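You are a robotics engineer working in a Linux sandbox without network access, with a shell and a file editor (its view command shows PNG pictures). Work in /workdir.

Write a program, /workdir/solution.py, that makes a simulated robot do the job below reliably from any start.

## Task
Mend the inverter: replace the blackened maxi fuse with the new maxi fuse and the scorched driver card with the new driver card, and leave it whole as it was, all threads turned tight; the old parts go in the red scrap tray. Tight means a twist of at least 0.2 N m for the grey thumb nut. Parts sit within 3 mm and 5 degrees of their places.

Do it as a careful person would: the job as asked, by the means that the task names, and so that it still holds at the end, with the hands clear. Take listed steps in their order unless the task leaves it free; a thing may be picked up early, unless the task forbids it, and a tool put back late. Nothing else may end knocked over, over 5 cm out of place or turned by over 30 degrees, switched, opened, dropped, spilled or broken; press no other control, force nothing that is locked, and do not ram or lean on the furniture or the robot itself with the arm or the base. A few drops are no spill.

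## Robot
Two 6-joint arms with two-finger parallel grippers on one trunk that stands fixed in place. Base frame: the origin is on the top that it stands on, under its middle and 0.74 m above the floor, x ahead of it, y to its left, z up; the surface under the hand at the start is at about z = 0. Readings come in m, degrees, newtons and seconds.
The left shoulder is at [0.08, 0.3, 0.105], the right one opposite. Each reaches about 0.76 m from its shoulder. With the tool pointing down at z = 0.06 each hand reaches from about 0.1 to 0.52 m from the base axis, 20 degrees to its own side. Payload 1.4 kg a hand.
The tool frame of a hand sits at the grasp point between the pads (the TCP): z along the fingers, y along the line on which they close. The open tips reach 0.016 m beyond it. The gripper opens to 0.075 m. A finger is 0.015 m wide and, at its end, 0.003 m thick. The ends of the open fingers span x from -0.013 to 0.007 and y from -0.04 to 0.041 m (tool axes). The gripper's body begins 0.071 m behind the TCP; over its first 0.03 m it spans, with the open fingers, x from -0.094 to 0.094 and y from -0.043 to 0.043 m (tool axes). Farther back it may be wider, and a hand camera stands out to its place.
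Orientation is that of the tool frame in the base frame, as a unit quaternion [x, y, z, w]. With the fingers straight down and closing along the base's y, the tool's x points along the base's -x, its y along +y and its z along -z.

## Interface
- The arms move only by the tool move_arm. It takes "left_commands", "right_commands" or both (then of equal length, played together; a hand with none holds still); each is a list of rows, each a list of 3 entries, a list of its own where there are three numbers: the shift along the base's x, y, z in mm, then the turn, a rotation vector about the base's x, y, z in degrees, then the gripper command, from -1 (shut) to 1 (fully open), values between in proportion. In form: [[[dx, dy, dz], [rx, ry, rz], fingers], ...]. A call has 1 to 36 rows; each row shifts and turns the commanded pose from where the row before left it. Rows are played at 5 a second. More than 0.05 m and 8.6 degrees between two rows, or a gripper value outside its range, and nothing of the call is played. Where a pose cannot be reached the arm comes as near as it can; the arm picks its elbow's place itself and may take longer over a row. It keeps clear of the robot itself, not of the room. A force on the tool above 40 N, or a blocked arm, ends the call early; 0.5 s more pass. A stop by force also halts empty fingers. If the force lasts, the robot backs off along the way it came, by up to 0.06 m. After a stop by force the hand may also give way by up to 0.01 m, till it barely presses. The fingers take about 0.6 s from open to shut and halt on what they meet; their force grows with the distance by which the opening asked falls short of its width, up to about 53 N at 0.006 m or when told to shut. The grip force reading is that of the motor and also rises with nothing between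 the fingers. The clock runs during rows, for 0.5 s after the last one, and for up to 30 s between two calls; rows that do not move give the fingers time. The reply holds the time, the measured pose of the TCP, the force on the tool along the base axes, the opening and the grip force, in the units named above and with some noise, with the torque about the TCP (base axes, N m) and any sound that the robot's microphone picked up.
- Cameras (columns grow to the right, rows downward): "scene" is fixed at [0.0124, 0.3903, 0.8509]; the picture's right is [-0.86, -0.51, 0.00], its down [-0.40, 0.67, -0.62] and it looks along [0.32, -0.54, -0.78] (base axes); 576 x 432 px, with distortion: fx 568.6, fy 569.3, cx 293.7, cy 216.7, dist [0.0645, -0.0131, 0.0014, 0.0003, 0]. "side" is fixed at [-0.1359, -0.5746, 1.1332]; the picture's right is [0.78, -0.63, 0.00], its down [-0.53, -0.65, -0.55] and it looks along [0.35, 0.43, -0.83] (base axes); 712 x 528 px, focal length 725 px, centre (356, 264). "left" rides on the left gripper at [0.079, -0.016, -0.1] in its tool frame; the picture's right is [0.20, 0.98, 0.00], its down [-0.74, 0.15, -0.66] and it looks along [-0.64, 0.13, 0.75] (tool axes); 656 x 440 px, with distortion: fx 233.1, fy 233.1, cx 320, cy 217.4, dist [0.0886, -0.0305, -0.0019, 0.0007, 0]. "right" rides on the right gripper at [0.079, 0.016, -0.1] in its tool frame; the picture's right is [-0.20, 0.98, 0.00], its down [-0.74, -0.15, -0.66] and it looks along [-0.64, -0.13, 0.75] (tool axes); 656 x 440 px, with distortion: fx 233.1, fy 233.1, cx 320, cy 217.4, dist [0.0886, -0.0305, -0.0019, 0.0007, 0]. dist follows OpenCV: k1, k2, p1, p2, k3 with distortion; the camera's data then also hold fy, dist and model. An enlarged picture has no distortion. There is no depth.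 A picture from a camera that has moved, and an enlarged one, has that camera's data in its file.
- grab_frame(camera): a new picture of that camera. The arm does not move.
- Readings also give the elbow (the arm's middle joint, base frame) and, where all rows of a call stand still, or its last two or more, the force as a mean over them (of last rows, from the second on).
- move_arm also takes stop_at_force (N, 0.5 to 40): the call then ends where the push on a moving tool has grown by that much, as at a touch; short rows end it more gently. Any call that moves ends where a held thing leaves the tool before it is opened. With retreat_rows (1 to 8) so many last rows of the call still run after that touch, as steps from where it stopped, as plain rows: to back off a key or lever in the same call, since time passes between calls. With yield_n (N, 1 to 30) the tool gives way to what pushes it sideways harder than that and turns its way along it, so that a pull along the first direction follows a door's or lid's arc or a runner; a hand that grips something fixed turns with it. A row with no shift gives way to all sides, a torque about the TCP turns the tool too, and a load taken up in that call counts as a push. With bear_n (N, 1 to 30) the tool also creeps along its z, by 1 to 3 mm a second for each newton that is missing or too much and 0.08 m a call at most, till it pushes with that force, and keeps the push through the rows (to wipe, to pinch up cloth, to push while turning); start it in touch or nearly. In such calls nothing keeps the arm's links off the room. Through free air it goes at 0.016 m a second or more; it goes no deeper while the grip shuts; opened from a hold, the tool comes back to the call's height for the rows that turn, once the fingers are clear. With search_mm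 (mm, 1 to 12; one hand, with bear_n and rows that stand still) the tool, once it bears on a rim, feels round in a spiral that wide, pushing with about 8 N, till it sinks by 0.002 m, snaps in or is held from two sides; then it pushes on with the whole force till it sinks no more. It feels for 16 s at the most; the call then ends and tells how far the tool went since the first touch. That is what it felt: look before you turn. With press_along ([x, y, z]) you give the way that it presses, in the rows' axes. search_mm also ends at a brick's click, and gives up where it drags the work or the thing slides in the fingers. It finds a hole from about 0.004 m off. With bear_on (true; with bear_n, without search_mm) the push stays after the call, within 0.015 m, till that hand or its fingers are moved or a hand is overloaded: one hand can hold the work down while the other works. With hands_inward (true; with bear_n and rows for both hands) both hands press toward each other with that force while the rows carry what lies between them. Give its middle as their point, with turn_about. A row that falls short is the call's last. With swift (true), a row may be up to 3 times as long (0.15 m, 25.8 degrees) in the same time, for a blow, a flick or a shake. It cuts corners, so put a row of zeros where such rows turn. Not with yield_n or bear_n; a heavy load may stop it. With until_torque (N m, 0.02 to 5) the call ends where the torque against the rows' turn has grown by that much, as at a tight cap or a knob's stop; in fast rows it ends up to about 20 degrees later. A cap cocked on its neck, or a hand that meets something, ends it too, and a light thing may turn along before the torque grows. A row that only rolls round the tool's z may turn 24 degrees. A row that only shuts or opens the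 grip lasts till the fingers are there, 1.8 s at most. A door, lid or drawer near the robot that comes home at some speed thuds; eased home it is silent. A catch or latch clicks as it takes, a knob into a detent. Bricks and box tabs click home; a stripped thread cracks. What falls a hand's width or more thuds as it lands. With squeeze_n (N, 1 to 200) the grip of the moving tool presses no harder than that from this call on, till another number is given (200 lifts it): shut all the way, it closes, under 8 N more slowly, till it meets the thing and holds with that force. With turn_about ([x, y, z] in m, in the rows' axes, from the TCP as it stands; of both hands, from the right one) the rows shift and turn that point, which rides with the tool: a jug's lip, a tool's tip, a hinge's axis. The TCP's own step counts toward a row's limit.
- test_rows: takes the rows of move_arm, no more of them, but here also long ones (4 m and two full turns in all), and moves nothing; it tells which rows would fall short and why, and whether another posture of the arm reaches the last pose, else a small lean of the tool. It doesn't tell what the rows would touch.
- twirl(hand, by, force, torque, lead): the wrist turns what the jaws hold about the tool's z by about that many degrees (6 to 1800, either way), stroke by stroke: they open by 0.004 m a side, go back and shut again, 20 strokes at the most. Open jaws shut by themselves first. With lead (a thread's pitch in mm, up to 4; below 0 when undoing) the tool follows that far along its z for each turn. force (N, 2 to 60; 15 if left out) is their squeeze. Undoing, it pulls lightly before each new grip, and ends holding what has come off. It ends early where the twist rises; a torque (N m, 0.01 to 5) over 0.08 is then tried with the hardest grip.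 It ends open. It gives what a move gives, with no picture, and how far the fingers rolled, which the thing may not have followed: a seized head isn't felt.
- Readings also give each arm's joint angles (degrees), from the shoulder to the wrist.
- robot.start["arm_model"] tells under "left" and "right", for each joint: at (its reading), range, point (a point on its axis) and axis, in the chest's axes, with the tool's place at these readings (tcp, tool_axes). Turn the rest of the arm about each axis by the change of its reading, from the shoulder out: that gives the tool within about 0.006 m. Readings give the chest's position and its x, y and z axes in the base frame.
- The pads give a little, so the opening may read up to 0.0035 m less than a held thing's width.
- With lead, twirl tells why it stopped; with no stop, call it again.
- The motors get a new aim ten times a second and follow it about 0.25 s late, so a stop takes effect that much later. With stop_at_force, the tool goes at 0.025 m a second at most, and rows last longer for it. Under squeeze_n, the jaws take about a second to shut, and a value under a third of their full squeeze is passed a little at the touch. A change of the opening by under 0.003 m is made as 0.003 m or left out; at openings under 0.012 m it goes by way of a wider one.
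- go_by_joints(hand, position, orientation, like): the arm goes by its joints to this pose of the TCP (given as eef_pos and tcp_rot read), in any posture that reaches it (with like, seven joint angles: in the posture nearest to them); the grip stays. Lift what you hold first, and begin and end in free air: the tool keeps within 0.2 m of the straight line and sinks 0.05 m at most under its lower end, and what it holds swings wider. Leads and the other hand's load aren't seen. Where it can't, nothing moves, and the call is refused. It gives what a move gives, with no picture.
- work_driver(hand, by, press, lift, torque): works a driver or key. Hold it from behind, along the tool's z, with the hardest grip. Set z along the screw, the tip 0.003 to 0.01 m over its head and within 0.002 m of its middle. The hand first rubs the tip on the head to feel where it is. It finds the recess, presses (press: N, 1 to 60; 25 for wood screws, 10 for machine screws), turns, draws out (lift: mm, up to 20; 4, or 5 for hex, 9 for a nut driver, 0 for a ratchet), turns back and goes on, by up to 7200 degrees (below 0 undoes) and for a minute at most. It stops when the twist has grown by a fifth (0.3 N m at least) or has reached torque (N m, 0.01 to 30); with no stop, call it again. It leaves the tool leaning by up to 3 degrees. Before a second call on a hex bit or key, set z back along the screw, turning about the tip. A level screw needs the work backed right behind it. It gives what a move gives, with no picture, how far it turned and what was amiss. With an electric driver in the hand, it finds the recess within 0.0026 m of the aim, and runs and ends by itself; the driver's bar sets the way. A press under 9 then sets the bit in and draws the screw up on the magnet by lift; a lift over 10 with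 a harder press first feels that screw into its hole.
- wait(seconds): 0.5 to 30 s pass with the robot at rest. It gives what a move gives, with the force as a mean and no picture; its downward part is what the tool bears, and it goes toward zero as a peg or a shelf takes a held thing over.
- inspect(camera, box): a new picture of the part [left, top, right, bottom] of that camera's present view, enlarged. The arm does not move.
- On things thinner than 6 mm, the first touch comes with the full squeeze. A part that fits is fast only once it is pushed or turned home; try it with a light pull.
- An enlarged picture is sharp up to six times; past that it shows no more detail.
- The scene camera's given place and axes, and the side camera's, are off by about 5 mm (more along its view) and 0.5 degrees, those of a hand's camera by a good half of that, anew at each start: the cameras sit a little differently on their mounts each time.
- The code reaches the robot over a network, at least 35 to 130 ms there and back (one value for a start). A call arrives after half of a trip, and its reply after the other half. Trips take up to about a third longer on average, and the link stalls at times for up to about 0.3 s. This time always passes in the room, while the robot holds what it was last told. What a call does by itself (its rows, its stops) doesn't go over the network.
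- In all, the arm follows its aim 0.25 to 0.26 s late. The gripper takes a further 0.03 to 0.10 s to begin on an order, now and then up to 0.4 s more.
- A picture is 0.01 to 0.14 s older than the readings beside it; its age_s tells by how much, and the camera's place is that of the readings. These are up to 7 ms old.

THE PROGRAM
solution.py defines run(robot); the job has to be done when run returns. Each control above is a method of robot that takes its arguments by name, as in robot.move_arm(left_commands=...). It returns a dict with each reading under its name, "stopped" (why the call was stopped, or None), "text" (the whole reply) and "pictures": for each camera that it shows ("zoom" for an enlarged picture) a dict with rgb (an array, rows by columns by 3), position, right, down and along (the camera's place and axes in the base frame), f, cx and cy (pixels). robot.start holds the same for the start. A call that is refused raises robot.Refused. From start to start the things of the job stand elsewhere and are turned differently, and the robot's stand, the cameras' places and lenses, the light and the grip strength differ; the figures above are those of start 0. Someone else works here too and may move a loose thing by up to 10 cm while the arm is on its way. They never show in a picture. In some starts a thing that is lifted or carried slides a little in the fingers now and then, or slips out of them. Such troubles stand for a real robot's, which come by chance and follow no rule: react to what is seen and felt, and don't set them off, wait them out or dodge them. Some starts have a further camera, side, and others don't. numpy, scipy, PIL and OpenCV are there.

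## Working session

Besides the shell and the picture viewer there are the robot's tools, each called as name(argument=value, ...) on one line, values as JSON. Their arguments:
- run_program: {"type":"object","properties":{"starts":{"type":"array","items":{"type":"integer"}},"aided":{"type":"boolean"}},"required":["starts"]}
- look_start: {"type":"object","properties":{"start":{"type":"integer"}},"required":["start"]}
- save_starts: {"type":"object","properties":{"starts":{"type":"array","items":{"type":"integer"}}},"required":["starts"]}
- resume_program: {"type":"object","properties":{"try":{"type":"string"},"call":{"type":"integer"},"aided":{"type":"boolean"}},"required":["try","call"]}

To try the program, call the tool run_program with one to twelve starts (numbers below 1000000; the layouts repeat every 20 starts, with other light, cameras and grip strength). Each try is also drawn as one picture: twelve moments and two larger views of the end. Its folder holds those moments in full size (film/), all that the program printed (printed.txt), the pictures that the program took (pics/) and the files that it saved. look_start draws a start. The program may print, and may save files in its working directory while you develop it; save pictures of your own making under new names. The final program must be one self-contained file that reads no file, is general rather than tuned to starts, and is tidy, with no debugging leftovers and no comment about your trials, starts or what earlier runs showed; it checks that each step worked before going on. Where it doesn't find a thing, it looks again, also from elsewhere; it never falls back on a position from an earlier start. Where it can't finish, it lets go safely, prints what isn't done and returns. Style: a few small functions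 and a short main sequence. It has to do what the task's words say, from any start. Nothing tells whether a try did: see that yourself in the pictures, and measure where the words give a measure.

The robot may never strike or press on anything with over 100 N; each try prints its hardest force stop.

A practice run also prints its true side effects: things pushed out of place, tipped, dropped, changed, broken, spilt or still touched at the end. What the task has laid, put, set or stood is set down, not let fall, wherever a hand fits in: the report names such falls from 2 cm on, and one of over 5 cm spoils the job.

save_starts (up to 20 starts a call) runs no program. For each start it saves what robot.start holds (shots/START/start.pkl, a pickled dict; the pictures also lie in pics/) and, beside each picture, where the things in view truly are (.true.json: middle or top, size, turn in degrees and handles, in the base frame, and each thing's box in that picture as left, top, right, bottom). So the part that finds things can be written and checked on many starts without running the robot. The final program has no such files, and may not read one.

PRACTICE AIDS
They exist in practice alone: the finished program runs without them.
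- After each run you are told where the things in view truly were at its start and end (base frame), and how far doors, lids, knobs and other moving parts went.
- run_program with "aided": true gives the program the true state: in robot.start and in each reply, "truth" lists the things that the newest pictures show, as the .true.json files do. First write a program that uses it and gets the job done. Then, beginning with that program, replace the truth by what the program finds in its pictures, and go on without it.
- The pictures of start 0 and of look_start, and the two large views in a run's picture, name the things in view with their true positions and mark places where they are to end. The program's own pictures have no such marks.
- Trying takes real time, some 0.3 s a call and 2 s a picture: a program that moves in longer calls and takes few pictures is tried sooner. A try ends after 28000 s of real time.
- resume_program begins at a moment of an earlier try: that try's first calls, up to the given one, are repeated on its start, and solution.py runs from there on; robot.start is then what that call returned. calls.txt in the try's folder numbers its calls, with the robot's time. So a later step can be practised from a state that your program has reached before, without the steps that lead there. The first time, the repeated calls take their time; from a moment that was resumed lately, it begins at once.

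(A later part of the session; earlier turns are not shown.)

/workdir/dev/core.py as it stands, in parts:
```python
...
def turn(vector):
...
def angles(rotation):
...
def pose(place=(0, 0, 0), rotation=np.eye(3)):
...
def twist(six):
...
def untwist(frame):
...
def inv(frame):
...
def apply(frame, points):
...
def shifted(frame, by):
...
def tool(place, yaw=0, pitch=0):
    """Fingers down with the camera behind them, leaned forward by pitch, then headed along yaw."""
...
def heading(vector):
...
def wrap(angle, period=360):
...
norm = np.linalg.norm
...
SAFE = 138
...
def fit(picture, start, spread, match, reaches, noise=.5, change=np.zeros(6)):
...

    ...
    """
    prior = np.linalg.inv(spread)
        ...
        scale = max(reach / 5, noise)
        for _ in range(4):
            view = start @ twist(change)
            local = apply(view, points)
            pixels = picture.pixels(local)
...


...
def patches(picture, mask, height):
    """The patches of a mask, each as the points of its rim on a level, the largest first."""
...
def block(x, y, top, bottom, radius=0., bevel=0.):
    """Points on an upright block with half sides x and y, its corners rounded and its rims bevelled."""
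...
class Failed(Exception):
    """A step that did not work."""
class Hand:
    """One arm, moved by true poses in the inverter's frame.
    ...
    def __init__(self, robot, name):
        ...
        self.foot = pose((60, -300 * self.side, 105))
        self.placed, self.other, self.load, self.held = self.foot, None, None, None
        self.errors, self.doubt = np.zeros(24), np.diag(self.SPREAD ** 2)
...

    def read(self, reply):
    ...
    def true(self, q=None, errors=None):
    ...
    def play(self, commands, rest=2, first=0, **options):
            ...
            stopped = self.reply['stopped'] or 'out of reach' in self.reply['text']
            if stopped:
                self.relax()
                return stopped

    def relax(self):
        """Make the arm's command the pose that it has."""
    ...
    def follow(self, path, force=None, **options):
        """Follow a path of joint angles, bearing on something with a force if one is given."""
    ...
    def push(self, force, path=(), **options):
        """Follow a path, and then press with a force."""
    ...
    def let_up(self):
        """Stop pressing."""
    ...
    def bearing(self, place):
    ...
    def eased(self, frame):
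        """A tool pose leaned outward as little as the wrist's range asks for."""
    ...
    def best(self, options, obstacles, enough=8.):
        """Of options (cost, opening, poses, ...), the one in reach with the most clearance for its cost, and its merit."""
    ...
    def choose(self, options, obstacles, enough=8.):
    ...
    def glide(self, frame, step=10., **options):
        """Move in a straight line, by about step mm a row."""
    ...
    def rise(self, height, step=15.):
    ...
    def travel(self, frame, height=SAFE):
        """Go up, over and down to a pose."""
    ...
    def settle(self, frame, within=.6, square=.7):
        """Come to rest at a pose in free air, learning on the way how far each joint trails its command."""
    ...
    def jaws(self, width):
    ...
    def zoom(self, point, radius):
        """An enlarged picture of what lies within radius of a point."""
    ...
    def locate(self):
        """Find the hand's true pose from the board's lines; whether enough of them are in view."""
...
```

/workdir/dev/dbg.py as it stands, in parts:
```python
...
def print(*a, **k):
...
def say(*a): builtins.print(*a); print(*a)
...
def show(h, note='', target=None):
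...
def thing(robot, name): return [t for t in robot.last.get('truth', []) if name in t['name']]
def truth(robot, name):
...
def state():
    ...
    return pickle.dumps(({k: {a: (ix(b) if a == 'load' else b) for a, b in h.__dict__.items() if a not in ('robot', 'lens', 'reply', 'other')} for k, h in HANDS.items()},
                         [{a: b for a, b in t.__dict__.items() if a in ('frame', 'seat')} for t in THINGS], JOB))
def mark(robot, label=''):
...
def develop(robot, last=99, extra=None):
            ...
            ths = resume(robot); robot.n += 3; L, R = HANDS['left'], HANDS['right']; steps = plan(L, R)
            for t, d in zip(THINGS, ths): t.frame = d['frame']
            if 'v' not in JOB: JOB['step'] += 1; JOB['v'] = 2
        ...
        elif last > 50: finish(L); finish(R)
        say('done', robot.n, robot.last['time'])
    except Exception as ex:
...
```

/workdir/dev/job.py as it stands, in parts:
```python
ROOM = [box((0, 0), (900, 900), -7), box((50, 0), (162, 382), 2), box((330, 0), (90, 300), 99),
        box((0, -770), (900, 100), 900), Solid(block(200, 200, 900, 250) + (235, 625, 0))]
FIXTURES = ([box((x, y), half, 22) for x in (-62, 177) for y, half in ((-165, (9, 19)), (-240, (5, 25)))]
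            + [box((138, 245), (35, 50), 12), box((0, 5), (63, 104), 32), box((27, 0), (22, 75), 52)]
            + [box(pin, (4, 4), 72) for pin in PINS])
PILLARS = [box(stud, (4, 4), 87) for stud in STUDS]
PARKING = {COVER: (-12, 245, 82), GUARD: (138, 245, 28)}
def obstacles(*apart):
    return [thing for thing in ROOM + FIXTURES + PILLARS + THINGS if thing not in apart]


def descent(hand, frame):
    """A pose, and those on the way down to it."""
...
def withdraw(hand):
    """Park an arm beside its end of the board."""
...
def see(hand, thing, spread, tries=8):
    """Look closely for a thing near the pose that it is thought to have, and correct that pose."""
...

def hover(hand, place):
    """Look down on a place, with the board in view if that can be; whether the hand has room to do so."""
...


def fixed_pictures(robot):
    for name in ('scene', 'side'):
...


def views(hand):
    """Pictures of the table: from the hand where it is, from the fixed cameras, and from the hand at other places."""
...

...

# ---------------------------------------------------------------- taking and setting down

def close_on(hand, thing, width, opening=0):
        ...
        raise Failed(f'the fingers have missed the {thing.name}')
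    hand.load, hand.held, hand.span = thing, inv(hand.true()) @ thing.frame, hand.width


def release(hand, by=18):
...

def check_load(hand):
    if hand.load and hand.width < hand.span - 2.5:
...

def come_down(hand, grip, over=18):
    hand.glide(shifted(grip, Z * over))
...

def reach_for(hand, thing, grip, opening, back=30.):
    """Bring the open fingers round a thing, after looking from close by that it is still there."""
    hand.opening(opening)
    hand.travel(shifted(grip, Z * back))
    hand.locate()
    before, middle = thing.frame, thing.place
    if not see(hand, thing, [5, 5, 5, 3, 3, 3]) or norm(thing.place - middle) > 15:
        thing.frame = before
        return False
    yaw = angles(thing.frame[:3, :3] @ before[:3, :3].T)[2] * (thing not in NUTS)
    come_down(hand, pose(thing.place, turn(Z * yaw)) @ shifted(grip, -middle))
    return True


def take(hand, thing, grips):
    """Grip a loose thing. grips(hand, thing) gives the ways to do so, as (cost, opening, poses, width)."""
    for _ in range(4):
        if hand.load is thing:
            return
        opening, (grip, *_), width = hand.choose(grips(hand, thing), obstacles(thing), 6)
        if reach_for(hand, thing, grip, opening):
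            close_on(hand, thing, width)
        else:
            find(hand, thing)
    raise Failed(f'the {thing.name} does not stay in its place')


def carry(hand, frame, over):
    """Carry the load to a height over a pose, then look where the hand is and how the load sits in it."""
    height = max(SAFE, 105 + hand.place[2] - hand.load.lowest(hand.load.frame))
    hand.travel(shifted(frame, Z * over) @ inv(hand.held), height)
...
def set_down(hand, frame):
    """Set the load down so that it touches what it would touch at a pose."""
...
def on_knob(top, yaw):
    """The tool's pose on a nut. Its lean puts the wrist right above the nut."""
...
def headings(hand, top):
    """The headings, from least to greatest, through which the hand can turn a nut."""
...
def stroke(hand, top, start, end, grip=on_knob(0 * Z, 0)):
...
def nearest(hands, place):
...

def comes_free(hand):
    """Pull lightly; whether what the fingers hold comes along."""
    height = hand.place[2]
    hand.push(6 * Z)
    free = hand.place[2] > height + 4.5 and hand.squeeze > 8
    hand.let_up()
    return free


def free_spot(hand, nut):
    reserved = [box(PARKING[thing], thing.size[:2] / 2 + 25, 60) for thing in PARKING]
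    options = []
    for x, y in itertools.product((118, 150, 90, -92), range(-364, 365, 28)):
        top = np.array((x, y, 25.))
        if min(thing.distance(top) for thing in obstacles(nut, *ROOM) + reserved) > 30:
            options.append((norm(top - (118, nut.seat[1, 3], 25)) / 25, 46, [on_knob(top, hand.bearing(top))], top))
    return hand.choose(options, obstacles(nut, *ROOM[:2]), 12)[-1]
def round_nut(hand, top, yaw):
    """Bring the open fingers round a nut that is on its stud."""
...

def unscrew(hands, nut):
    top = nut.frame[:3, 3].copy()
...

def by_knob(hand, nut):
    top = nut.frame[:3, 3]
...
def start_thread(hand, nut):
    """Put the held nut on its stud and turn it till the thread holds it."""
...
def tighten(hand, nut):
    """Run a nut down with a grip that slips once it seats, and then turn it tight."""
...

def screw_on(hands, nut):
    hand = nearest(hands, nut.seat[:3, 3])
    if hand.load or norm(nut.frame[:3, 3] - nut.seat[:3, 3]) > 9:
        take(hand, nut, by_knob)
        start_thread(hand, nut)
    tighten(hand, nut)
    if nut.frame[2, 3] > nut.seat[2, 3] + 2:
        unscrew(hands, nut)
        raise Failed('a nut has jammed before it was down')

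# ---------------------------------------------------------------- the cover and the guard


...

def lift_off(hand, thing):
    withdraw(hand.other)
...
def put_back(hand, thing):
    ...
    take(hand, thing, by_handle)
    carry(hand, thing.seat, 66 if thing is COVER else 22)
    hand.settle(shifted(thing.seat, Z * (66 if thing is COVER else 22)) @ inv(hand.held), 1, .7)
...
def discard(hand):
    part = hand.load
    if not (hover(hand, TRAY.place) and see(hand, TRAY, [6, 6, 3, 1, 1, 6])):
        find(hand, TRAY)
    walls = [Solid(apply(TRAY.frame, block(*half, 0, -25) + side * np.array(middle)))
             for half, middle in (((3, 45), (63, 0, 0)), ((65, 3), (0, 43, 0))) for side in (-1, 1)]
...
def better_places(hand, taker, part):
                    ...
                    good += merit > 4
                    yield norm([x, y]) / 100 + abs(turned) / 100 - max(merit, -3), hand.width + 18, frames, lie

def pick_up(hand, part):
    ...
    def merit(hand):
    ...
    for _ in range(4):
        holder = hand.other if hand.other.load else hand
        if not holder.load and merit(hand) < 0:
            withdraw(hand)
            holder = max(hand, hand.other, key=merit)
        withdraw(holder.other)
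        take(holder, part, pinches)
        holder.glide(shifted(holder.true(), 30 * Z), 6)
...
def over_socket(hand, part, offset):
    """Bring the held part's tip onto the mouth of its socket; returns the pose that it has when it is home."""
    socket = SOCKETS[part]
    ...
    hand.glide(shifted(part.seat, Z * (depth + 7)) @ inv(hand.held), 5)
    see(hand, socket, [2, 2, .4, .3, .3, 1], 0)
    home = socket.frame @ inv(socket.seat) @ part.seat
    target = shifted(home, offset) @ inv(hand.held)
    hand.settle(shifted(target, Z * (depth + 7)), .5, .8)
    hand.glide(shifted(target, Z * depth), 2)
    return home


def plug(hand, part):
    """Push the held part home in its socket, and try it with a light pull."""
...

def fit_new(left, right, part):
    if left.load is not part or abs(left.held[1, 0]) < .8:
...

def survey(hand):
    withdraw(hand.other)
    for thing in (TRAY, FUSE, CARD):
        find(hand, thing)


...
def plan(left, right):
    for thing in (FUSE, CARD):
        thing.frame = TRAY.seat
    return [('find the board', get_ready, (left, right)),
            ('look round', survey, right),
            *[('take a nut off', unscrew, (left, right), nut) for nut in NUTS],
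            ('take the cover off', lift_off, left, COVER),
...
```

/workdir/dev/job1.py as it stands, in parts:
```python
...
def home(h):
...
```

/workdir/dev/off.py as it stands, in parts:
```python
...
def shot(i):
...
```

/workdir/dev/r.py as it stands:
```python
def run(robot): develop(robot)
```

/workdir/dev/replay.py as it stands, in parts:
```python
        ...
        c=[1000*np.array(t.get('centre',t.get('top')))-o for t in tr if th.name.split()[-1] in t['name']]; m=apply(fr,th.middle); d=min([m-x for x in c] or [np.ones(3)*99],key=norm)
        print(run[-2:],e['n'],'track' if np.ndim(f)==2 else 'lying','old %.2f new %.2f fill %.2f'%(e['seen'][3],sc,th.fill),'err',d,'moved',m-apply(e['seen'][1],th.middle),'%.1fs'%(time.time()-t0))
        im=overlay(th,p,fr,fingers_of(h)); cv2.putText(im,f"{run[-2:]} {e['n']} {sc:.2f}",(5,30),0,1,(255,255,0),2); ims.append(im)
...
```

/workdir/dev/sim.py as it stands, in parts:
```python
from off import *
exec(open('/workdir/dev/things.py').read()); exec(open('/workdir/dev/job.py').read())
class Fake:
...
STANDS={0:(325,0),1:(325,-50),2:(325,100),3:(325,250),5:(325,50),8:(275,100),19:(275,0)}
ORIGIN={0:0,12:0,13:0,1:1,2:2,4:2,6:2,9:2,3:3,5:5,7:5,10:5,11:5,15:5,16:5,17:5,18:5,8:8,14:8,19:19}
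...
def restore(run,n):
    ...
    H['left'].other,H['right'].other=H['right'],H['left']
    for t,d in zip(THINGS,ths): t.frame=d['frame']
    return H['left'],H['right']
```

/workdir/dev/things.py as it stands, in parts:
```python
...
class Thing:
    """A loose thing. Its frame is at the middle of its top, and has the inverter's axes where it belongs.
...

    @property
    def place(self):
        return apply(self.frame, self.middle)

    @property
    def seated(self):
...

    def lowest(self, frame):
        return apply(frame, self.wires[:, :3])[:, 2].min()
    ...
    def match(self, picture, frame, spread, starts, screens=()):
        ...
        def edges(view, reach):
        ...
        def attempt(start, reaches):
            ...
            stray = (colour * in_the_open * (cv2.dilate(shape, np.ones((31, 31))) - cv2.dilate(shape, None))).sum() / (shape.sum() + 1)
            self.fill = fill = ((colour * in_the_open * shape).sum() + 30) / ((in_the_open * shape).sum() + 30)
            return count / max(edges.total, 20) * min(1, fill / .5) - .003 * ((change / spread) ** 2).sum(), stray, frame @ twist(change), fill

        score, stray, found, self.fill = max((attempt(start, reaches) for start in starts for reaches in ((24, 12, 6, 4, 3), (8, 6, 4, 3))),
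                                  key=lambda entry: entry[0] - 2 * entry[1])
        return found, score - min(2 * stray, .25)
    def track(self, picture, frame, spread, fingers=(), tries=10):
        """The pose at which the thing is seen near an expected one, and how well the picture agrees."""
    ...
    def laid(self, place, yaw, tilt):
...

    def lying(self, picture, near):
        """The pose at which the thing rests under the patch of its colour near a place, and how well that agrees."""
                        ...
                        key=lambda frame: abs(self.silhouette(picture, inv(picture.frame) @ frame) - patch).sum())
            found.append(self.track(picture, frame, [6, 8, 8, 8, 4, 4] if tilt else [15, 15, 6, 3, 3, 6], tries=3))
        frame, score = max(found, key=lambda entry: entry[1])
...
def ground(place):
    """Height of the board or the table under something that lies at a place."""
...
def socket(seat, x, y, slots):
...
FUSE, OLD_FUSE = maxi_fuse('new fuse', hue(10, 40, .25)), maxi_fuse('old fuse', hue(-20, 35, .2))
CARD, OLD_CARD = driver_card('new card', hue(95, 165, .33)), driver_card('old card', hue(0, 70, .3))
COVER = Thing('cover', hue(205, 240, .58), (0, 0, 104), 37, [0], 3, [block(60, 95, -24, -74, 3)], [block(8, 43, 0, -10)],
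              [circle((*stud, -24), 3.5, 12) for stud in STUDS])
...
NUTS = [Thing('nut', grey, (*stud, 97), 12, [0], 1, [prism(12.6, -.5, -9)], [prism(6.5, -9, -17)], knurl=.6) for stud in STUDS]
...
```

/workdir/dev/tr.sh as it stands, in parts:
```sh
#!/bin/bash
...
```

View /tmp/m.png

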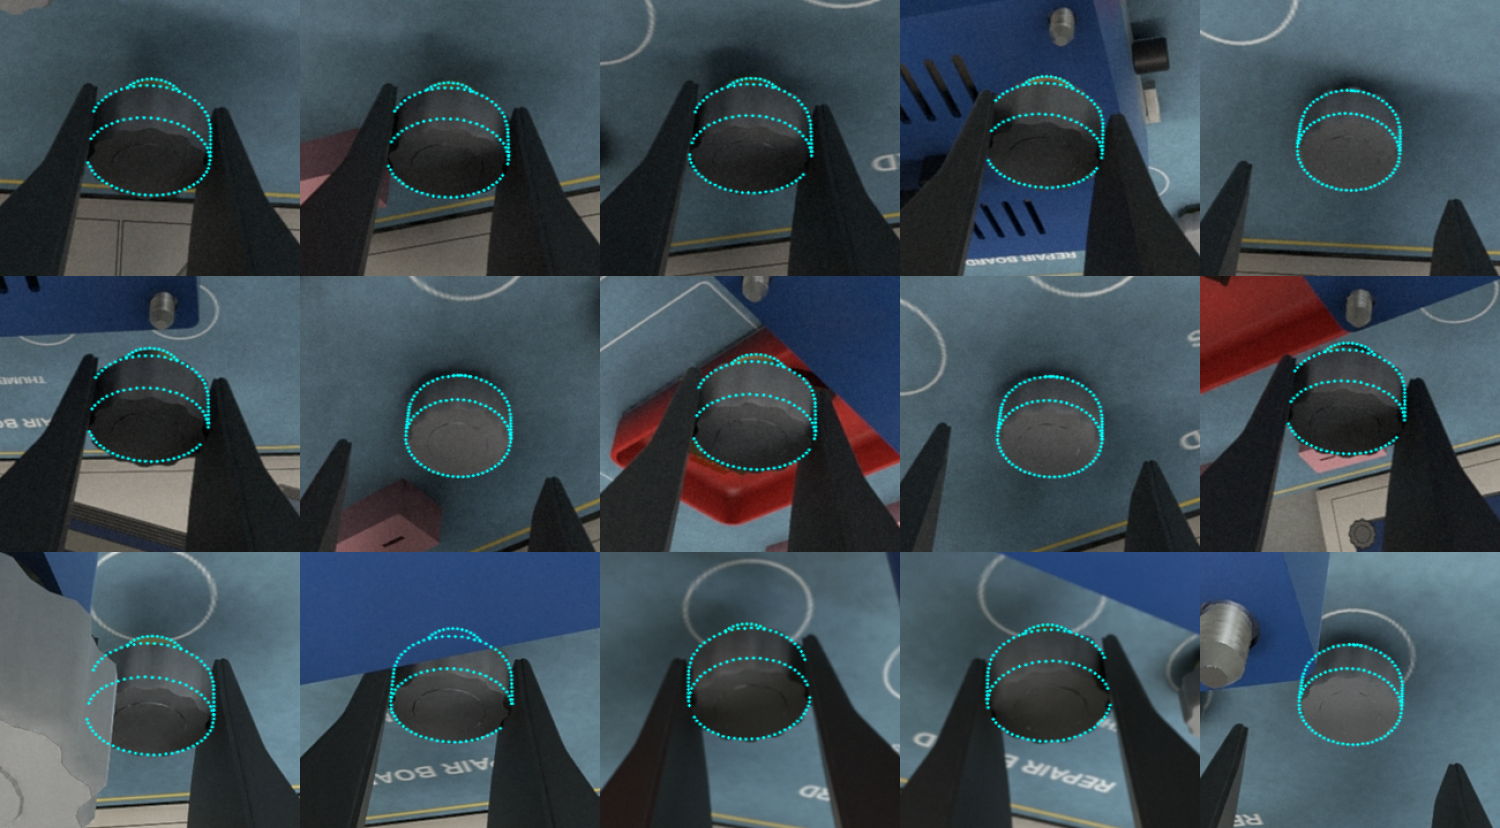

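```bash
cd /workdir && export PYTHONPATH=$PYTHONPATH:/workdir/dev && sed -i -E "s/\[prism\(12\.[0-9]+, [-.0-9]+, -[0-9.]+\)\], \[prism/[prism(12.6, 0, -10)], [prism/" dev/things.py && cp dev/job.py /tmp/job_029.py && python3 - <<'EOF'
p='/workdir/dev/core.py'; s=open(p).read()
s=s.replace("""            if stopped:
                self.relax()
                return stopped
""","""            slipped = self.load and self.width < self.span - 2.5
            if stopped or slipped:
                self.relax()
            if slipped:
                thing, self.load, thing.lost = self.load, None, True
                raise Failed(f'the {thing.name} has slipped from the fingers')
            if stopped:
                return stopped
""")
s=s.replace("self.placed, self.other, self.load, self.held = self.foot, None, None, None","self.placed, self.other, self.load, self.held, self.span = self.foot, None, None, None, 0")
open(p,'w').write(s)

p='/workdir/dev/things.py'; s=open(p).read()
s=s.replace("    def lying(self, picture, near):","    def lying(self, picture, near, screens=()):")
s=s.replace("[15, 15, 6, 3, 3, 6], tries=3))","[15, 15, 6, 3, 3, 6], screens, 3))")
s=s.replace('''    def lowest(self, frame):''','''    @property
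    def over_seat(self):
        return norm((self.place - self.seat[:3, 3])[:2]) < 8

    def lowest(self, frame):''')
open(p,'w').write(s)

p='/workdir/dev/job.py'; s=open(p).read()
s=s.replace("    return [thing for thing in ROOM + FIXTURES + PILLARS + THINGS if thing not in apart]",
            "    return [thing for thing in ROOM + FIXTURES + PILLARS + [thing for thing in THINGS if not thing.lost] if thing not in apart]")
old=s[s.index("def hover(hand"):s.index("def fixed_pictures")]
s=s.replace(old,'''def hidden(hand, frame, place, *apart):
    """Whether something stands between a place and the camera of a hand at a pose."""
    way = np.linspace(place + 10 * Z, (frame @ hand.mount)[:3, 3], 24)
    return any(thing.distance(way).min() < 6 for thing in (COVER, *FIXTURES[5:7]) if thing in obstacles(*apart))


def hover(hand, place, thing=None):
    """Look down on a place, with the board in view if that can be; whether the hand has room to do so."""
    toward = heading(np.array([110, np.clip(place[1], -250, 250), 0]) - place)
    least = place[2] + max(70, norm(thing.size) * .7) if thing and not hand.load else SAFE
    outward, options = turn(Z * hand.bearing(place)) @ X, []
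    for yaw, height, out in itertools.product(hand.bearing(place) + np.arange(-100, 101, 20), (least, least + 30, max(least, SAFE) + 20), (0, 50)):
        frame = hand.eased(tool((*(place + out * outward)[:2], height), yaw))
        cost = abs(wrap(yaw - toward)) / 30 + height / 25 + out / 10 + 8 * hidden(hand, frame, place, thing)
        options.append((cost, 75, descent(hand, frame)))
    if hand.best(options, obstacles(hand.load), 20)[0] is None:
        return False
    withdraw(hand.other)
    if not hand.load:
        hand.opening(75)
    hand.travel(hand.choose(options, obstacles(hand.load), 20)[1][0])
    hand.locate()
    return True


def look_at(hands, place, thing=None):
    """Hover over a place with the nearer hand, or with the other if it is hardly farther; returns the hand that does."""
    distances = [norm(place - hand.placed[:3, 3]) for hand in hands]
    for distance, hand in sorted(zip(distances, hands), key=lambda entry: entry[0]):
        if distance < min(distances) + 220 and hover(hand, place, thing):
            return hand


''')
old=s[s.index("def views(hand)"):s.index("# ---------------------------------------------------------------- taking and setting down")]
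s=s.replace(old,'''def views(hands, near):
    """Pictures of the table: from the hands as they are, from the fixed cameras, and from the hands round a place."""
    for hand in sorted(hands, key=lambda hand: norm(hand.place - near)):
        yield hand.picture()
    for hand in hands:
        withdraw(hand)
    for picture in fixed_pictures(hands[0].robot):
        picture.frame = hands[0].base @ picture.frame
        yield picture
    for place in sorted(itertools.product((-230, -100, 30, 150), range(-360, 361, 120), [60]), key=lambda place: norm(place - near))[:10]:
        hand = look_at(hands, np.array(place, float))
        if hand:
            yield hand.picture()


def sightings(hands, thing):
    """Places where a thing may lie: under where it was last, then wherever a patch of its colour and size shows."""
    near, area = thing.place, np.prod(np.sort(thing.size)[1:])
    if near[2] > 0:
        yield np.r_[near[:2], apply(thing.seat, thing.middle)[2] if thing.over_seat else ground(near) + thing.height]
    for picture in views(hands, near):
        places = [np.r_[rim.mean(0), thing.height + 6] for rim in patches(picture, thing.colour(picture), thing.height + 6)
                  if .2 < cv2.contourArea(rim) / area < 2.5]
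        yield from sorted((place for place in places if -385 < place[0] < 225 and norm(place - near) < (280 if near[2] > 0 else 500)),
                          key=lambda place: norm(place - near))[:3]


def mistaken(thing, place):
    """Whether another nut lies at a place where a nut is looked for."""
    return thing in NUTS and any(norm((nut.place - place)[:2]) < 18 for nut in NUTS if nut is not thing and not nut.lost)


def make_out(hands, thing, place):
    """Look at a place from close by; whether the thing lies there or next to it."""
    for _ in range(2):
        hand = look_at(hands, place, thing)
        if not hand:
            break
        picture, fingers = hand.zoom(place, .5 * norm(thing.size) + 22), hand.fingers(hand.true())
        frame, score = thing.lying(picture, place, fingers)
        if norm((place - thing.seat[:3, 3])[:2]) < 30:
            frame, score = max((frame, score), thing.track(picture, thing.seat, [8, 8, 8, 4, 4, 6], fingers, 16), key=lambda entry: entry[1])
        place, expected = apply(frame, thing.middle), place
        if score < .25 or mistaken(thing, place):
            break
        if score > .45 and norm(place - expected) < 15 + norm(thing.size) / 10:
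            thing.frame, thing.lost = frame, False
            return True
    return False


def find(hand, thing):
    """Find how a thing lies, if that is not known."""
    hands, tried = (hand, hand.other), []
    for place in sightings(hands, thing) if thing.lost else ():
        if all(norm((place - other)[:2]) > 20 for other in tried) and not mistaken(thing, place):
            tried.append(place)
            if make_out(hands, thing, place) or len(tried) > 12:
                break
    if thing.lost:
        raise Failed(f'the {thing.name} is not to be seen')

''')
old=s[s.index("def check_load(hand)"):s.index("def come_down")]
s=s.replace(old,'')
import re
s=re.sub(r' +check_load\(\w+\)\n','',s)
old=s[s.index("def reach_for("):s.index("def carry(")]
s=s.replace(old,'''def reach_for(hand, thing, grip, opening, back=30.):
    """Bring the open fingers round a thing, after looking from close by that it is still there."""
    hand.opening(opening)
    hand.travel(shifted(grip, Z * back))
    hand.locate()
    before, middle = thing.frame, thing.place
    if not see(hand, thing, np.r_[abs(before[:3, :3].T) @ (5, 5, 2), 3, 3, 3]) or norm(thing.place - middle) > 15:
        return False
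    yaw = angles(thing.frame[:3, :3] @ before[:3, :3].T)[2] * (thing not in NUTS)
    come_down(hand, pose(thing.place, turn(Z * yaw)) @ shifted(grip, -middle))
    return True


def take(hand, thing, grips):
    """Grip a loose thing. grips(hand, thing) gives the ways to do so, as (cost, opening, poses, width)."""
    for _ in range(3):
        if hand.load is not thing:
            find(hand, thing)
            withdraw(hand.other)
            options = [(cost + 3 * hidden(hand, shifted(frames[0], 30 * Z), thing.place, thing), opening, frames, width)
                       for cost, opening, frames, width in grips(hand, thing)]
            opening, (grip, *_), width = hand.choose(options, obstacles(thing), 6)
            thing.lost = True
            if reach_for(hand, thing, grip, opening):
                close_on(hand, thing, width)
    if hand.load is not thing:
        raise Failed(f'the {thing.name} does not stay in its place')


''')
s=s.replace("    hand.load, hand.held, hand.span = thing, inv(hand.true()) @ thing.frame, hand.width\n","    hand.load, hand.held, hand.span, thing.lost = thing, inv(hand.true()) @ thing.frame, hand.width, False\n")
old=s[s.index("def comes_free"):s.index("def free_spot")]
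s=s.replace(old,'''def comes_free(hand):
    """Pull lightly, and again till what the fingers hold either comes along or holds back."""
    start = hand.true()
    for force in (5, 6, 7, 8, 9):
        hand.push(force * Z)
        risen, pull = hand.place[2] - start[2, 3], -hand.force[2]
        if risen > 11 or pull > (5.5 if risen < 3 else 10):
            break
    free = risen > 6 and pull < 9 and hand.squeeze > 8
    hand.let_up()
    if risen > 3 and not free:
        hand.glide(start, 3)
    return free


''')
old=s[s.index("def unscrew("):s.index("def by_knob")]
s=s.replace(old,'''def unscrew(hand, nut):
    """Turn a nut off its stud, and keep hold of it."""
    top = np.r_[nut.seat[:2, 3], min(nut.frame[2, 3], 103.5)]
    first, last = headings(hand, top)
    round_nut(hand, top, first)
    for _ in range(20):
        hand.settle(on_knob(top, first), 1.8, 2.5)
        hand.jaws(21)
        if hand.width < 22.5:
            nut.lost = True
            raise Failed('a nut is not on its stud')
        top[2] = min(top[2] + (last - first) / 360, 103.5)
        hand.follow(stroke(hand, top, first, last), swift=True)
        nut.frame = pose(top)
        if top[2] > 102 and comes_free(hand):
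            nut.frame = hand.true() @ inv(on_knob(0 * Z, 0))
            close_on(hand, nut, 25.8, 20)
            hand.rise(SAFE)
            return
        hand.jaws(44)
        hand.follow(stroke(hand, top, last, first), swift=True)
    raise Failed('a nut does not come off')


def take_off(hands, nut):
    hand = nearest(hands, nut.seat[:3, 3])
    find(hand, nut)
    if nut.over_seat and not hand.load:
        unscrew(hand, nut)
    if nut.place[2] > 40:
        take(hand, nut, by_knob)
        spot = free_spot(hand, nut)
        set_down(hand, pose(spot, turn(Z * hand.bearing(spot))))


''')
old=s[s.index("def screw_on("):s.index("# ---------------------------------------------------------------- the cover and the guard")]
s=s.replace(old,'''def screw_on(hands, nut):
    hand = nearest(hands, nut.seat[:3, 3])
    find(hand, nut)
    if hand.load or not nut.over_seat or nut.frame[2, 3] > nut.seat[2, 3] + 6.5:
        take(hand, nut, by_knob)
        start_thread(hand, nut)
    tighten(hand, nut)
    if nut.frame[2, 3] > nut.seat[2, 3] + 2:
        unscrew(hand, nut)
        raise Failed('a nut has jammed before it was down')

''')
old=s[s.index("def lift_off("):s.index("    carry(hand, thing.seat, 66")]
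s=s.replace(old,'''def lift(hand, thing):
    if hand.load is not thing:
        take(hand, thing, by_handle)
        hand.locate()
        see(hand, thing, [2, 2, 2, 1, 1, 1], 2)
        hand.glide(shifted(hand.true(), Z * (68 if thing is COVER else 45)), 5)


def lift_off(hand, thing):
    lift(hand, thing)
    set_down(hand, pose(PARKING[thing]))


def put_back(hand, thing):
    lift(hand, thing)
''')
s=s.replace("""    if not (hover(hand, TRAY.place) and see(hand, TRAY, [6, 6, 3, 1, 1, 6])):
        find(hand, TRAY)
""","""    TRAY.lost = TRAY.lost or not (hover(hand, TRAY.place) and see(hand, TRAY, [6, 6, 3, 1, 1, 6]))
    find(hand, TRAY)
    withdraw(hand.other)
""")
s=s.replace("""        holder = hand.other if hand.other.load else hand
        if not holder.load and merit(hand) < 0:
            withdraw(hand)
            holder = max(hand, hand.other, key=merit)
        withdraw(holder.other)
""","""        find(hand, part)
        holder = hand.other if hand.other.load else hand
        if not holder.load and merit(hand) < 0:
            withdraw(hand)
            holder = max(hand, hand.other, key=merit)
""")
s=s.replace("yield norm([x, y]) / 100 + abs(turned) / 100 - max(merit, -3), hand.width + 18, frames, lie",
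"cramped = max(0, 210 - norm((spot - taker.placed[:3, 3])[:2])) / 25\n                    yield norm([x, y]) / 100 + abs(turned) / 100 + cramped - max(merit, -3), hand.width + 18, frames, lie")
s=s.replace("    see(hand, socket, [2, 2, .4, .3, .3, 1], 0)\n","    socket.frame = socket.seat\n    see(hand, socket, [2, 2, .4, .3, .3, 1], 0)\n")
old=s[s.index("def plug("):s.index("def fit_new")]
s=s.replace(old,'''def press_in(hand, part):
    """Press the held part down, harder and harder while it sinks into its socket; whether it has snapped in."""
    for force in (6, 11, 16, 21, 26, 30):
        hand.push(-force * Z)
        show(hand, f'in {untwist(inv(part.seat) @ part.frame)} {truth(hand.robot, part.name[4:])}')
        snapped = 'snap' in hand.reply['text']
        if snapped or force > 6 and part.lowest(part.frame) > SOCKETS[part].frame[2, 3] - 2.5:
            break
    if snapped:
        hand.push(-20 * Z)
    hand.let_up()
    return snapped


def plug(hand, part):
    """Push the held part home in its socket, and try it with a light pull."""
    carry(hand, part.seat, 30)
    for offset in ((0, 0, 0), (0, 0, 0), (0, 2, 0), (0, -2, 0), (1.5, 0, 0), (-1.5, 0, 0), (0, 4, 0), (0, -4, 0)):
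        over_socket(hand, part, offset)
        snapped = press_in(hand, part)
        see(hand, part, [2, 2, 2, 2, 1, 1])
        ray, sunk = apply(part.frame, -30 * Z) - (hand.true() @ hand.mount)[:3, 3], SOCKETS[part].frame[2, 3] - part.lowest(part.frame)
        if abs(sunk) < 3 and not snapped:
            hand.held = inv(hand.true()) @ shifted(part.frame, ray * sunk / ray[2])
        elif not comes_free(hand):
            if not snapped:
                press_in(hand, part)
            release(hand, 10)
            part.frame = part.seat
            hand.rise(SAFE)
            return
    raise Failed(f'the {part.name} does not go in')


''')
s=s.replace('''    """Bring the held part's tip onto the mouth of its socket; returns the pose that it has when it is home."""''','''    """Bring the held part's tip onto the mouth of its socket."""''')
s=s.replace("""    home = socket.frame @ inv(socket.seat) @ part.seat
    target = shifted(home, offset) @ inv(hand.held)""","""    target = shifted(socket.frame @ inv(socket.seat) @ part.seat, offset) @ inv(hand.held)""")
s=s.replace("    hand.glide(shifted(target, Z * depth), 2)\n    return home\n","    hand.glide(shifted(target, Z * depth), 2)\n")
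s=s.replace("""def survey(hand):
    withdraw(hand.other)
""","""def survey(hand):
""")
s=s.replace("    for _ in range(4):\n        try:\n            step(*arguments)","    for _ in range(6):\n        try:\n            step(*arguments)")
s=s.replace("""    for thing in (FUSE, CARD):
        thing.frame = TRAY.seat
""","""    for thing in (TRAY, FUSE, CARD):
        thing.frame, thing.lost = pose((-60, -220, -99)), True
""")
s=s.replace("('take a nut off', unscrew,","('take a nut off', take_off,")
open(p,'w').write(s)
p='/workdir/dev/dbg.py'; s=open(p).read()
s=s.replace("if a in ('frame', 'seat')}","if a in ('frame', 'lost')}").replace("t.frame = d['frame']","t.frame = d['frame']; t.lost = d.get('lost', False)")
s=s.replace("say('done', robot.n, robot.last['time'])","say('done', robot.n, robot.last['time'], 'cpu %.0f' % time.process_time())")
open(p,'w').write(s)
p='/workdir/dev/sim.py'; s=open(p).read()
s=s.replace("t.frame=d['frame']","t.frame=d['frame']; t.lost=d.get('lost',False)"); open(p,'w').write(s)
EOF
grep -n "thing, self.load, thing.lost" dev/core.py; python3 dev/replay.py "" 029_start42 | grep -v nut | cut -c1-120 | awk '{print $1,$2,$3,$5,$7,$9}' | awk '$5<$4-0.08 || $6<0.55' | head -30
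```

```text
472:                thing, self.load, thing.lost = self.load, None, True
42 497 track 0.90 0.90 0.52
42 502 track 0.82 0.56 0.83
42 504 track 0.86 0.65 0.81
42 506 track 0.72 0.53 0.79
42 514 track 0.60 0.42 0.76
42 583 track 0.49 0.32 0.30
42 601 track 0.82 0.34 0.23
42 606 track 0.76 0.65 0.87
42 616 track 0.42 0.52 0.54
42 631 track 0.65 0.48 0.73
42 645 track 0.48 0.22 0.46
42 657 track 0.68 0.53 0.83
42 668 track 0.53 0.19 0.50
42 677 track 0.46 0.35 0.57
42 686 track 0.58 0.29 0.70
42 788 lying 0.16 0.00 0.12
42 793 lying 0.13 0.00 0.16
42 797 lying 0.17 0.37 0.48
42 806 lying 0.05 0.10 0.52
42 816 lying -0.03 -0.06 0.20
42 828 lying 0.07 0.00 0.14
42 838 lying 0.02 -0.09 0.94
42 843 lying 0.11 0.04 0.24
42 1005 track 0.38 0.29 0.97
```

```bash
cd /workdir && export PYTHONPATH=$PYTHONPATH:/workdir/dev && python3 - <<'EOF'
p='/workdir/dev/core.py'; s=open(p).read()
s=s.replace("                thing, self.load, thing.lost = self.load, None, True\n","                thing, self.load = self.load, None\n                thing.lost = True\n")
open(p,'w').write(s)
p='/workdir/dev/things.py'; s=open(p).read()
s=s.replace("""            self.fill = fill = ((colour * in_the_open * shape).sum() + 30) / ((in_the_open * shape).sum() + 30)
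            return count / max(edges.total, 20) * min(1, fill / .5) - .003 * ((change / spread) ** 2).sum(), stray, frame @ twist(change), fill

        score, stray, found, self.fill = max((""","""            fill = ((colour * in_the_open * shape).sum() + 30) / ((in_the_open * shape).sum() + 30)
            agreement = count / max(edges.total, 20) * (fill if self.knurl else min(1, 4 * fill))
            return agreement - .003 * ((change / spread) ** 2).sum(), stray, frame @ twist(change)

        score, stray, found = max((""")
open(p,'w').write(s)
EOF
sed -i "s/ fill %.2f'%(e\['seen'\]\[3\],sc,th.fill)/'%(e['seen'][3],sc)/" dev/replay.py; dev/tr.sh 029_start42 624 704 190 | grep -E "seen| at | in |heard" | sed 's/ l p.*//' | head -50; for r in 40 50; do grep -E " at \[" runs/029_start$r/trace.txt | sed 's/ l p.*//'; done
```

```text
629 seen new card 0.34 [-24.4 -20.6 96. 0. 0.2 0.6] change [-1.7 3.8 3. ] [-0. 0.2 0.2]
631 seen socket 0.65 [-22.4 -25.5 29.2 -0.1 -0.3 0.8] change [-0.8 -1.5 0.2] [-0.1 -0.3 0.8]
639 at [0. -0.2 10.7 0.1 -0.1 -0.3] [[-22.0, -26.0, 51.0, -91.0, 0]]
640 in [-0.3 -0.1 8.6 0.1 0. -0.3] [[-22.0, -25.0, 49.0, -91.0, 0]]
641 in [-1.2 -1. 6.9 0.1 0.3 -0.4] [[-22.0, -25.0, 48.0, -91.0, 0]]
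643 seen new card 0.55 [-23.6 -26. 69.2 0.2 -0.1 -0.5] change [-0.5 0.5 0.4] [0.2 0.1 -0.9]
645 seen socket 0.48 [-21.1 -25.1 29.2 -0.1 -0.5 0.5] change [1.3 0.4 -0. ] [-0. -0.2 -0.3]
651 at [0.4 -0.6 10.3 -0.1 -0.2 -0.2] [[-20.0, -26.0, 49.0, -90.0, 1]]
652 in [-2. -0.3 8.2 -0. 0.3 -0.4] [[-22.0, -25.0, 48.0, -90.0, 1]]
653 in [-2.8 -0.9 7.5 -0. 0.5 -0.5] [[-22.0, -25.0, 48.0, -90.0, 1]]
655 seen new card 0.56 [-23.3 -25.8 70.1 -0.1 -0.4 -0. ] change [-0.1 0.2 0.2] [0.1 0. -0. ]
657 seen socket 0.68 [-21.3 -25.1 29.4 -0.1 -0.6 0.7] change [-0.2 -0. 0.2] [0. -0.1 0.2]
662 at [0.8 1.2 8.2 -0.3 -0.4 -0.3] [[-20.0, -23.0, 49.0, -90.0, 1]]
663 in [-0.5 1. 7.2 -0.4 -0.1 -0.4] [[-20.0, -23.0, 49.0, -90.0, 1]]
664 in [-1.2 0.3 6.4 -0.4 0.1 -0.5] [[-20.0, -23.0, 49.0, -90.0, 1]]
666 seen new card 0.52 [-21.8 -23.5 70.6 -0.3 -0.9 0.1] change [-0.2 1.2 1.2] [0.1 0.1 -0.1]
668 seen socket 0.53 [-21.5 -24.4 29.3 -0.1 -0.9 0.6] change [-0.2 0.7 -0.1] [-0. -0.3 -0.1]
671 at [0.7 -4.1 8.5 0.1 -0.5 -0.3] [[-20.0, -28.0, 49.0, -90.0, 1]]
672 in [-0.6 -4.8 7.3 0.1 -0.4 -0.5] [[-20.0, -28.0, 49.0, -90.0, 1]]
673 in [-1.3 -5.4 6.5 0.2 -0.3 -0.7] [[-20.0, -28.0, 49.0, -90.0, 1]]
675 seen new card 0.53 [-22.1 -28.4 70.4 0.3 -1.5 -0.1] change [-0.3 1.3 1.4] [-0. 0.1 -0.1]
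677 seen socket 0.46 [-21. -24. 29.4 -0.1 -0.7 0.7] change [0.5 0.4 0.1] [-0. 0.1 0.1]
680 at [3.1 -2. 8.7 -0.4 -0.2 -0.1] [[-18.0, -26.0, 49.0, -90.0, 1]]
681 in [1.4 -2.8 7.3 -0.4 0.1 -0.4] [[-18.0, -26.0, 49.0, -90.0, 1]]
682 in [0.1 -3.9 6.8 -0.2 0.1 -0.8] [[-18.0, -26.0, 49.0, -90.0, 1]]
684 seen new card 0.55 [-20.4 -26.3 70.7 -0.3 -1.2 0. ] change [-0.2 0.9 1.1] [-0.1 -0. 0. ]
686 seen socket 0.58 [-21.2 -24.5 29.4 -0.1 -0.8 0.7] change [-0.2 -0.5 0. ] [-0. -0.1 -0. ]
694 at [-2.1 -0.2 8.4 0. -0.2 -0.3] [[-23.0, -24.0, 49.0, -90.0, 1]]
695 in [-2.4 -0.8 5.4 0. 0.1 -0.3] [[-22.0, -24.0, 47.0, -90.0, 1]]
696 in [-2.6 -0.9 3.8 0.1 0.3 -0.3] [[-22.0, -24.0, 46.0, -90.0, 1]]
697 !! heard: snap
697 in [-3.6 -1.1 -2.4 0.6 0.9 -0.4] [[-22.0, -24.0, 41.0, -90.0, 1]]
698 in [-4.3 -1.4 -3.6 0.6 1.2 -0.5] [[-22.0, -24.0, 41.0, -90.0, 1]]
700 seen new card 0.46 [-23.7 -25. 62.2 0.4 -0.5 0.3] change [-0.2 1.4 1.5] [0.1 -0.1 0. ]
567 at [ 0.8 -1.4 12.6 -0.2 -0.2  0.2] [[-23.0, 28.0, 50.0, -89.0, 1]]
690 at [ 0.2  0.1  8.7 -0.2  0.   0.1] [[-21.0, -26.0, 48.0, -90.0, 1]]
615 at [ 0.2 -1.3 14.9 -0.2 -0.2 -0.1] [[-23.0, 28.0, 52.0, -89.0, 2]]
730 at [ 1.1 -1.8 10.6 -0.4 -0.6  0.1] [[-20.0, -27.0, 51.0, -90.0, 1]]
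```

```bash
cd /workdir && export PYTHONPATH=$PYTHONPATH:/workdir/dev && sed -i 's/for offset in ((0, 0, 0), (0, 0, 0), (0, 2, 0), (0, -2, 0), (1.5, 0, 0), (-1.5, 0, 0), (0, 4, 0), (0, -4, 0)):\n        over_socket/XX/' dev/job.py && python3 - <<'EOF'
p='/workdir/dev/job.py'; s=open(p).read()
s=s.replace("""    for offset in ((0, 0, 0), (0, 0, 0), (0, 2, 0), (0, -2, 0), (1.5, 0, 0), (-1.5, 0, 0), (0, 4, 0), (0, -4, 0)):
        over_socket(hand, part, offset)
""","""    for x, y in ((0, 1.2), (-1, 1.2), (0, 2.4), (0, 0), (1, 1.2), (-1, 2.4), (-1, 0), (0, 3.6), (0, -1.2), (-2, 1.2)):
        over_socket(hand, part, (x, y, 0))
        show(hand, f'at {untwist(inv(SOCKETS[part].frame @ inv(SOCKETS[part].seat) @ part.seat) @ part.frame)} {truth(hand.robot, part.name[4:])}')
""")
open(p,'w').write(s)
EOF
cat > dev/lint.py <<'EOF'
import ast,sys,builtins,symtable,collections
src=open(sys.argv[1]).read(); top=symtable.symtable(src,'s','exec'); G={s.get_name() for s in top.get_symbols() if s.is_assigned() or s.is_imported() or s.is_namespace()}
def walk(t):
    for s in t.get_symbols():
        if s.is_global() and s.is_referenced() and s.get_name() not in G and not hasattr(builtins,s.get_name()): print('undefined',s.get_name(),'in',t.get_name())
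    for c in t.get_children(): walk(c)
walk(top); tree=ast.parse(src)
used=collections.Counter([n.id for n in ast.walk(tree) if isinstance(n,ast.Name) and isinstance(n.ctx,ast.Load)]+[n.attr for n in ast.walk(tree) if isinstance(n,ast.Attribute) and isinstance(n.ctx,ast.Load)])
names=G|{n.name for n in ast.walk(tree) if isinstance(n,ast.FunctionDef)}|{n.attr for n in ast.walk(tree) if isinstance(n,ast.Attribute) and isinstance(n.ctx,ast.Store)}
print('unused',sorted(n for n in names if not used[n] and not n.startswith('__')))
for f in ast.walk(tree):
    if isinstance(f,ast.FunctionDef):
        st={n.id for n in ast.walk(f) if isinstance(n,ast.Name) and isinstance(n.ctx,ast.Store)}|{a.arg for a in f.args.args}; ld={n.id for n in ast.walk(f) if isinstance(n,ast.Name) and isinstance(n.ctx,ast.Load)}
        if st-ld-{'_','self'} and len(sys.argv)>2: print('unused local',f.name,st-ld-{'_','self'})
EOF
cat > dev/fake.py <<'EOF'
"""Kinematic smoke test of the job code: fake.py LAYOUT"""
from sim import *
import time
np.set_printoptions(precision=1,suppress=True,linewidth=200)
G=sys.modules['sim'].__dict__; i=int(sys.argv[1]); S,TH=shot(i); O=np.array([*STANDS[ORIGIN[i]],0.]); G['show']=lambda *a:None; G['truth']=lambda *a:None
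class Robot:
    Refused=ValueError
    def __init__(s): s.start=S; s.r={k:v for k,v in S.items()}; s.n=0; s.block={'left':0,'right':0}
    def move_arm(s,**kw):
        s.n+=1; r=s.r=dict(s.r,stopped=None,text='heard: snap')
        for h in ('left','right'):
            for sh,ro,g in kw.get(h+'_commands',[]):
                r[h+'_eef_pos']=np.array(r[h+'_eef_pos'])+np.array(sh)/1000; r[h+'_tcp_rot']=(Rotation.from_rotvec(ro,degrees=True)*Rotation.from_quat(r[h+'_tcp_rot'])).as_quat()
                w=(g+1)*37.5; r[h+'_width']=max(w,s.block[h])/1000; r[h+'_finger_force']=50*(w<s.block[h]); r[h+'_ft_torque']=[0,0,.7*(H[h].place[2]<100.5)]; r[h+'_wrist_force']=[0,0,0]
                if w>s.block[h]: s.block[h]=0
        return r
    def go_by_joints(s,**kw): return s.r
    def grab_frame(s,camera,box=None): return {'pictures':{camera:S['pictures'][camera]}}
    inspect=grab_frame
R=Robot(); H={}
def wrapf(obj,name,f):
    old=obj[name] if isinstance(obj,dict) else getattr(obj,name); new=lambda *a,**k:f(old,*a,**k)
    obj.__setitem__(name,new) if isinstance(obj,dict) else setattr(obj,name,new)
def init(old,h,*a): old(h,*a); H[h.name]=h; h.band=h.band*0
wrapf(Hand,'__init__',init); sys.modules['core'].DEAD_BAND*=0
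Hand.locate=Hand.calibrate=lambda h:True; Hand.balance=lambda h:None
def jaws(old,h,w):
    if w in(20,21,23): R.block[h.name]=25
    if w==0 and not R.block[h.name]: R.block[h.name]=8
    old(h,w)
wrapf(Hand,'jaws',jaws)
def close(old,h,t,w,*a): R.block[h.name]=w-.8; old(h,t,w,*a)
wrapf(G,'close_on',close)
def free(old,h):
    was=h.true(); ok=h.load is None; ok and old(h); return ok
wrapf(G,'comes_free',free)
Thing.track=lambda t,p,f,*a,**k:(f,.9)
def lying(t,p,near,*a):
    n={FUSE:'new maxi fuse',CARD:'new driver card',TRAY:'red scrap tray'}.get(t)
    if n is None or hasattr(t,'was'): return t.frame,.9
    T=TH[n]; c=1000*np.array(T.get('centre',T.get('top')))-O; c[2]=ground(c)+t.height
    if norm((c-near)[:2])>40: return t.frame,0
    t.was=1; return t.laid(c,T['yaw']+(0 if t is TRAY else -90),t.tilts[0]),.9
Thing.lying=lying
def sight(old,hands,t):
    n={FUSE:'new maxi fuse',CARD:'new driver card',TRAY:'red scrap tray'}.get(t)
    for k,p in enumerate(old(hands,t)):
        if k>1: break
    T=TH[n]; c=1000*np.array(T.get('centre',T.get('top')))-O; c[2]=ground(c)+t.height; yield c
wrapf(G,'sightings',sight)
def att(old,hands,step,*a):
    t=time.time(); n=R.n; ok=old(hands,step,*a); print(step.__name__,ok,R.n-n,'%.1fs'%(time.time()-t),end=' | '); return ok
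wrapf(G,'attempt',att)
G['run'](R)
EOF
./mk.sh dev/core.py dev/things.py dev/job.py dev/dbg.py dev/r.py && python3 dev/lint.py solution.py; python3 dev/fake.py 0
```

```text
unused ['run']
get_ready True 8 0.6s | survey True 32 2.8s | take_off True 49 0.3s | take_off True 47 0.2s | take_off True 49 0.3s | take_off True 47 0.2s | lift_off True 13 0.1s | lift_off True 12 0.1s | scrap True 25 0.6s | fit_new True 32 0.6s | scrap True 25 0.5s | fit_new True 44 3.9s | put_back True 15 0.1s | put_back True 15 0.1s | screw_on True 64 0.3s | screw_on True 64 0.3s | screw_on True 65 0.3s | screw_on True 64 0.3s | The inverter is mended.
```

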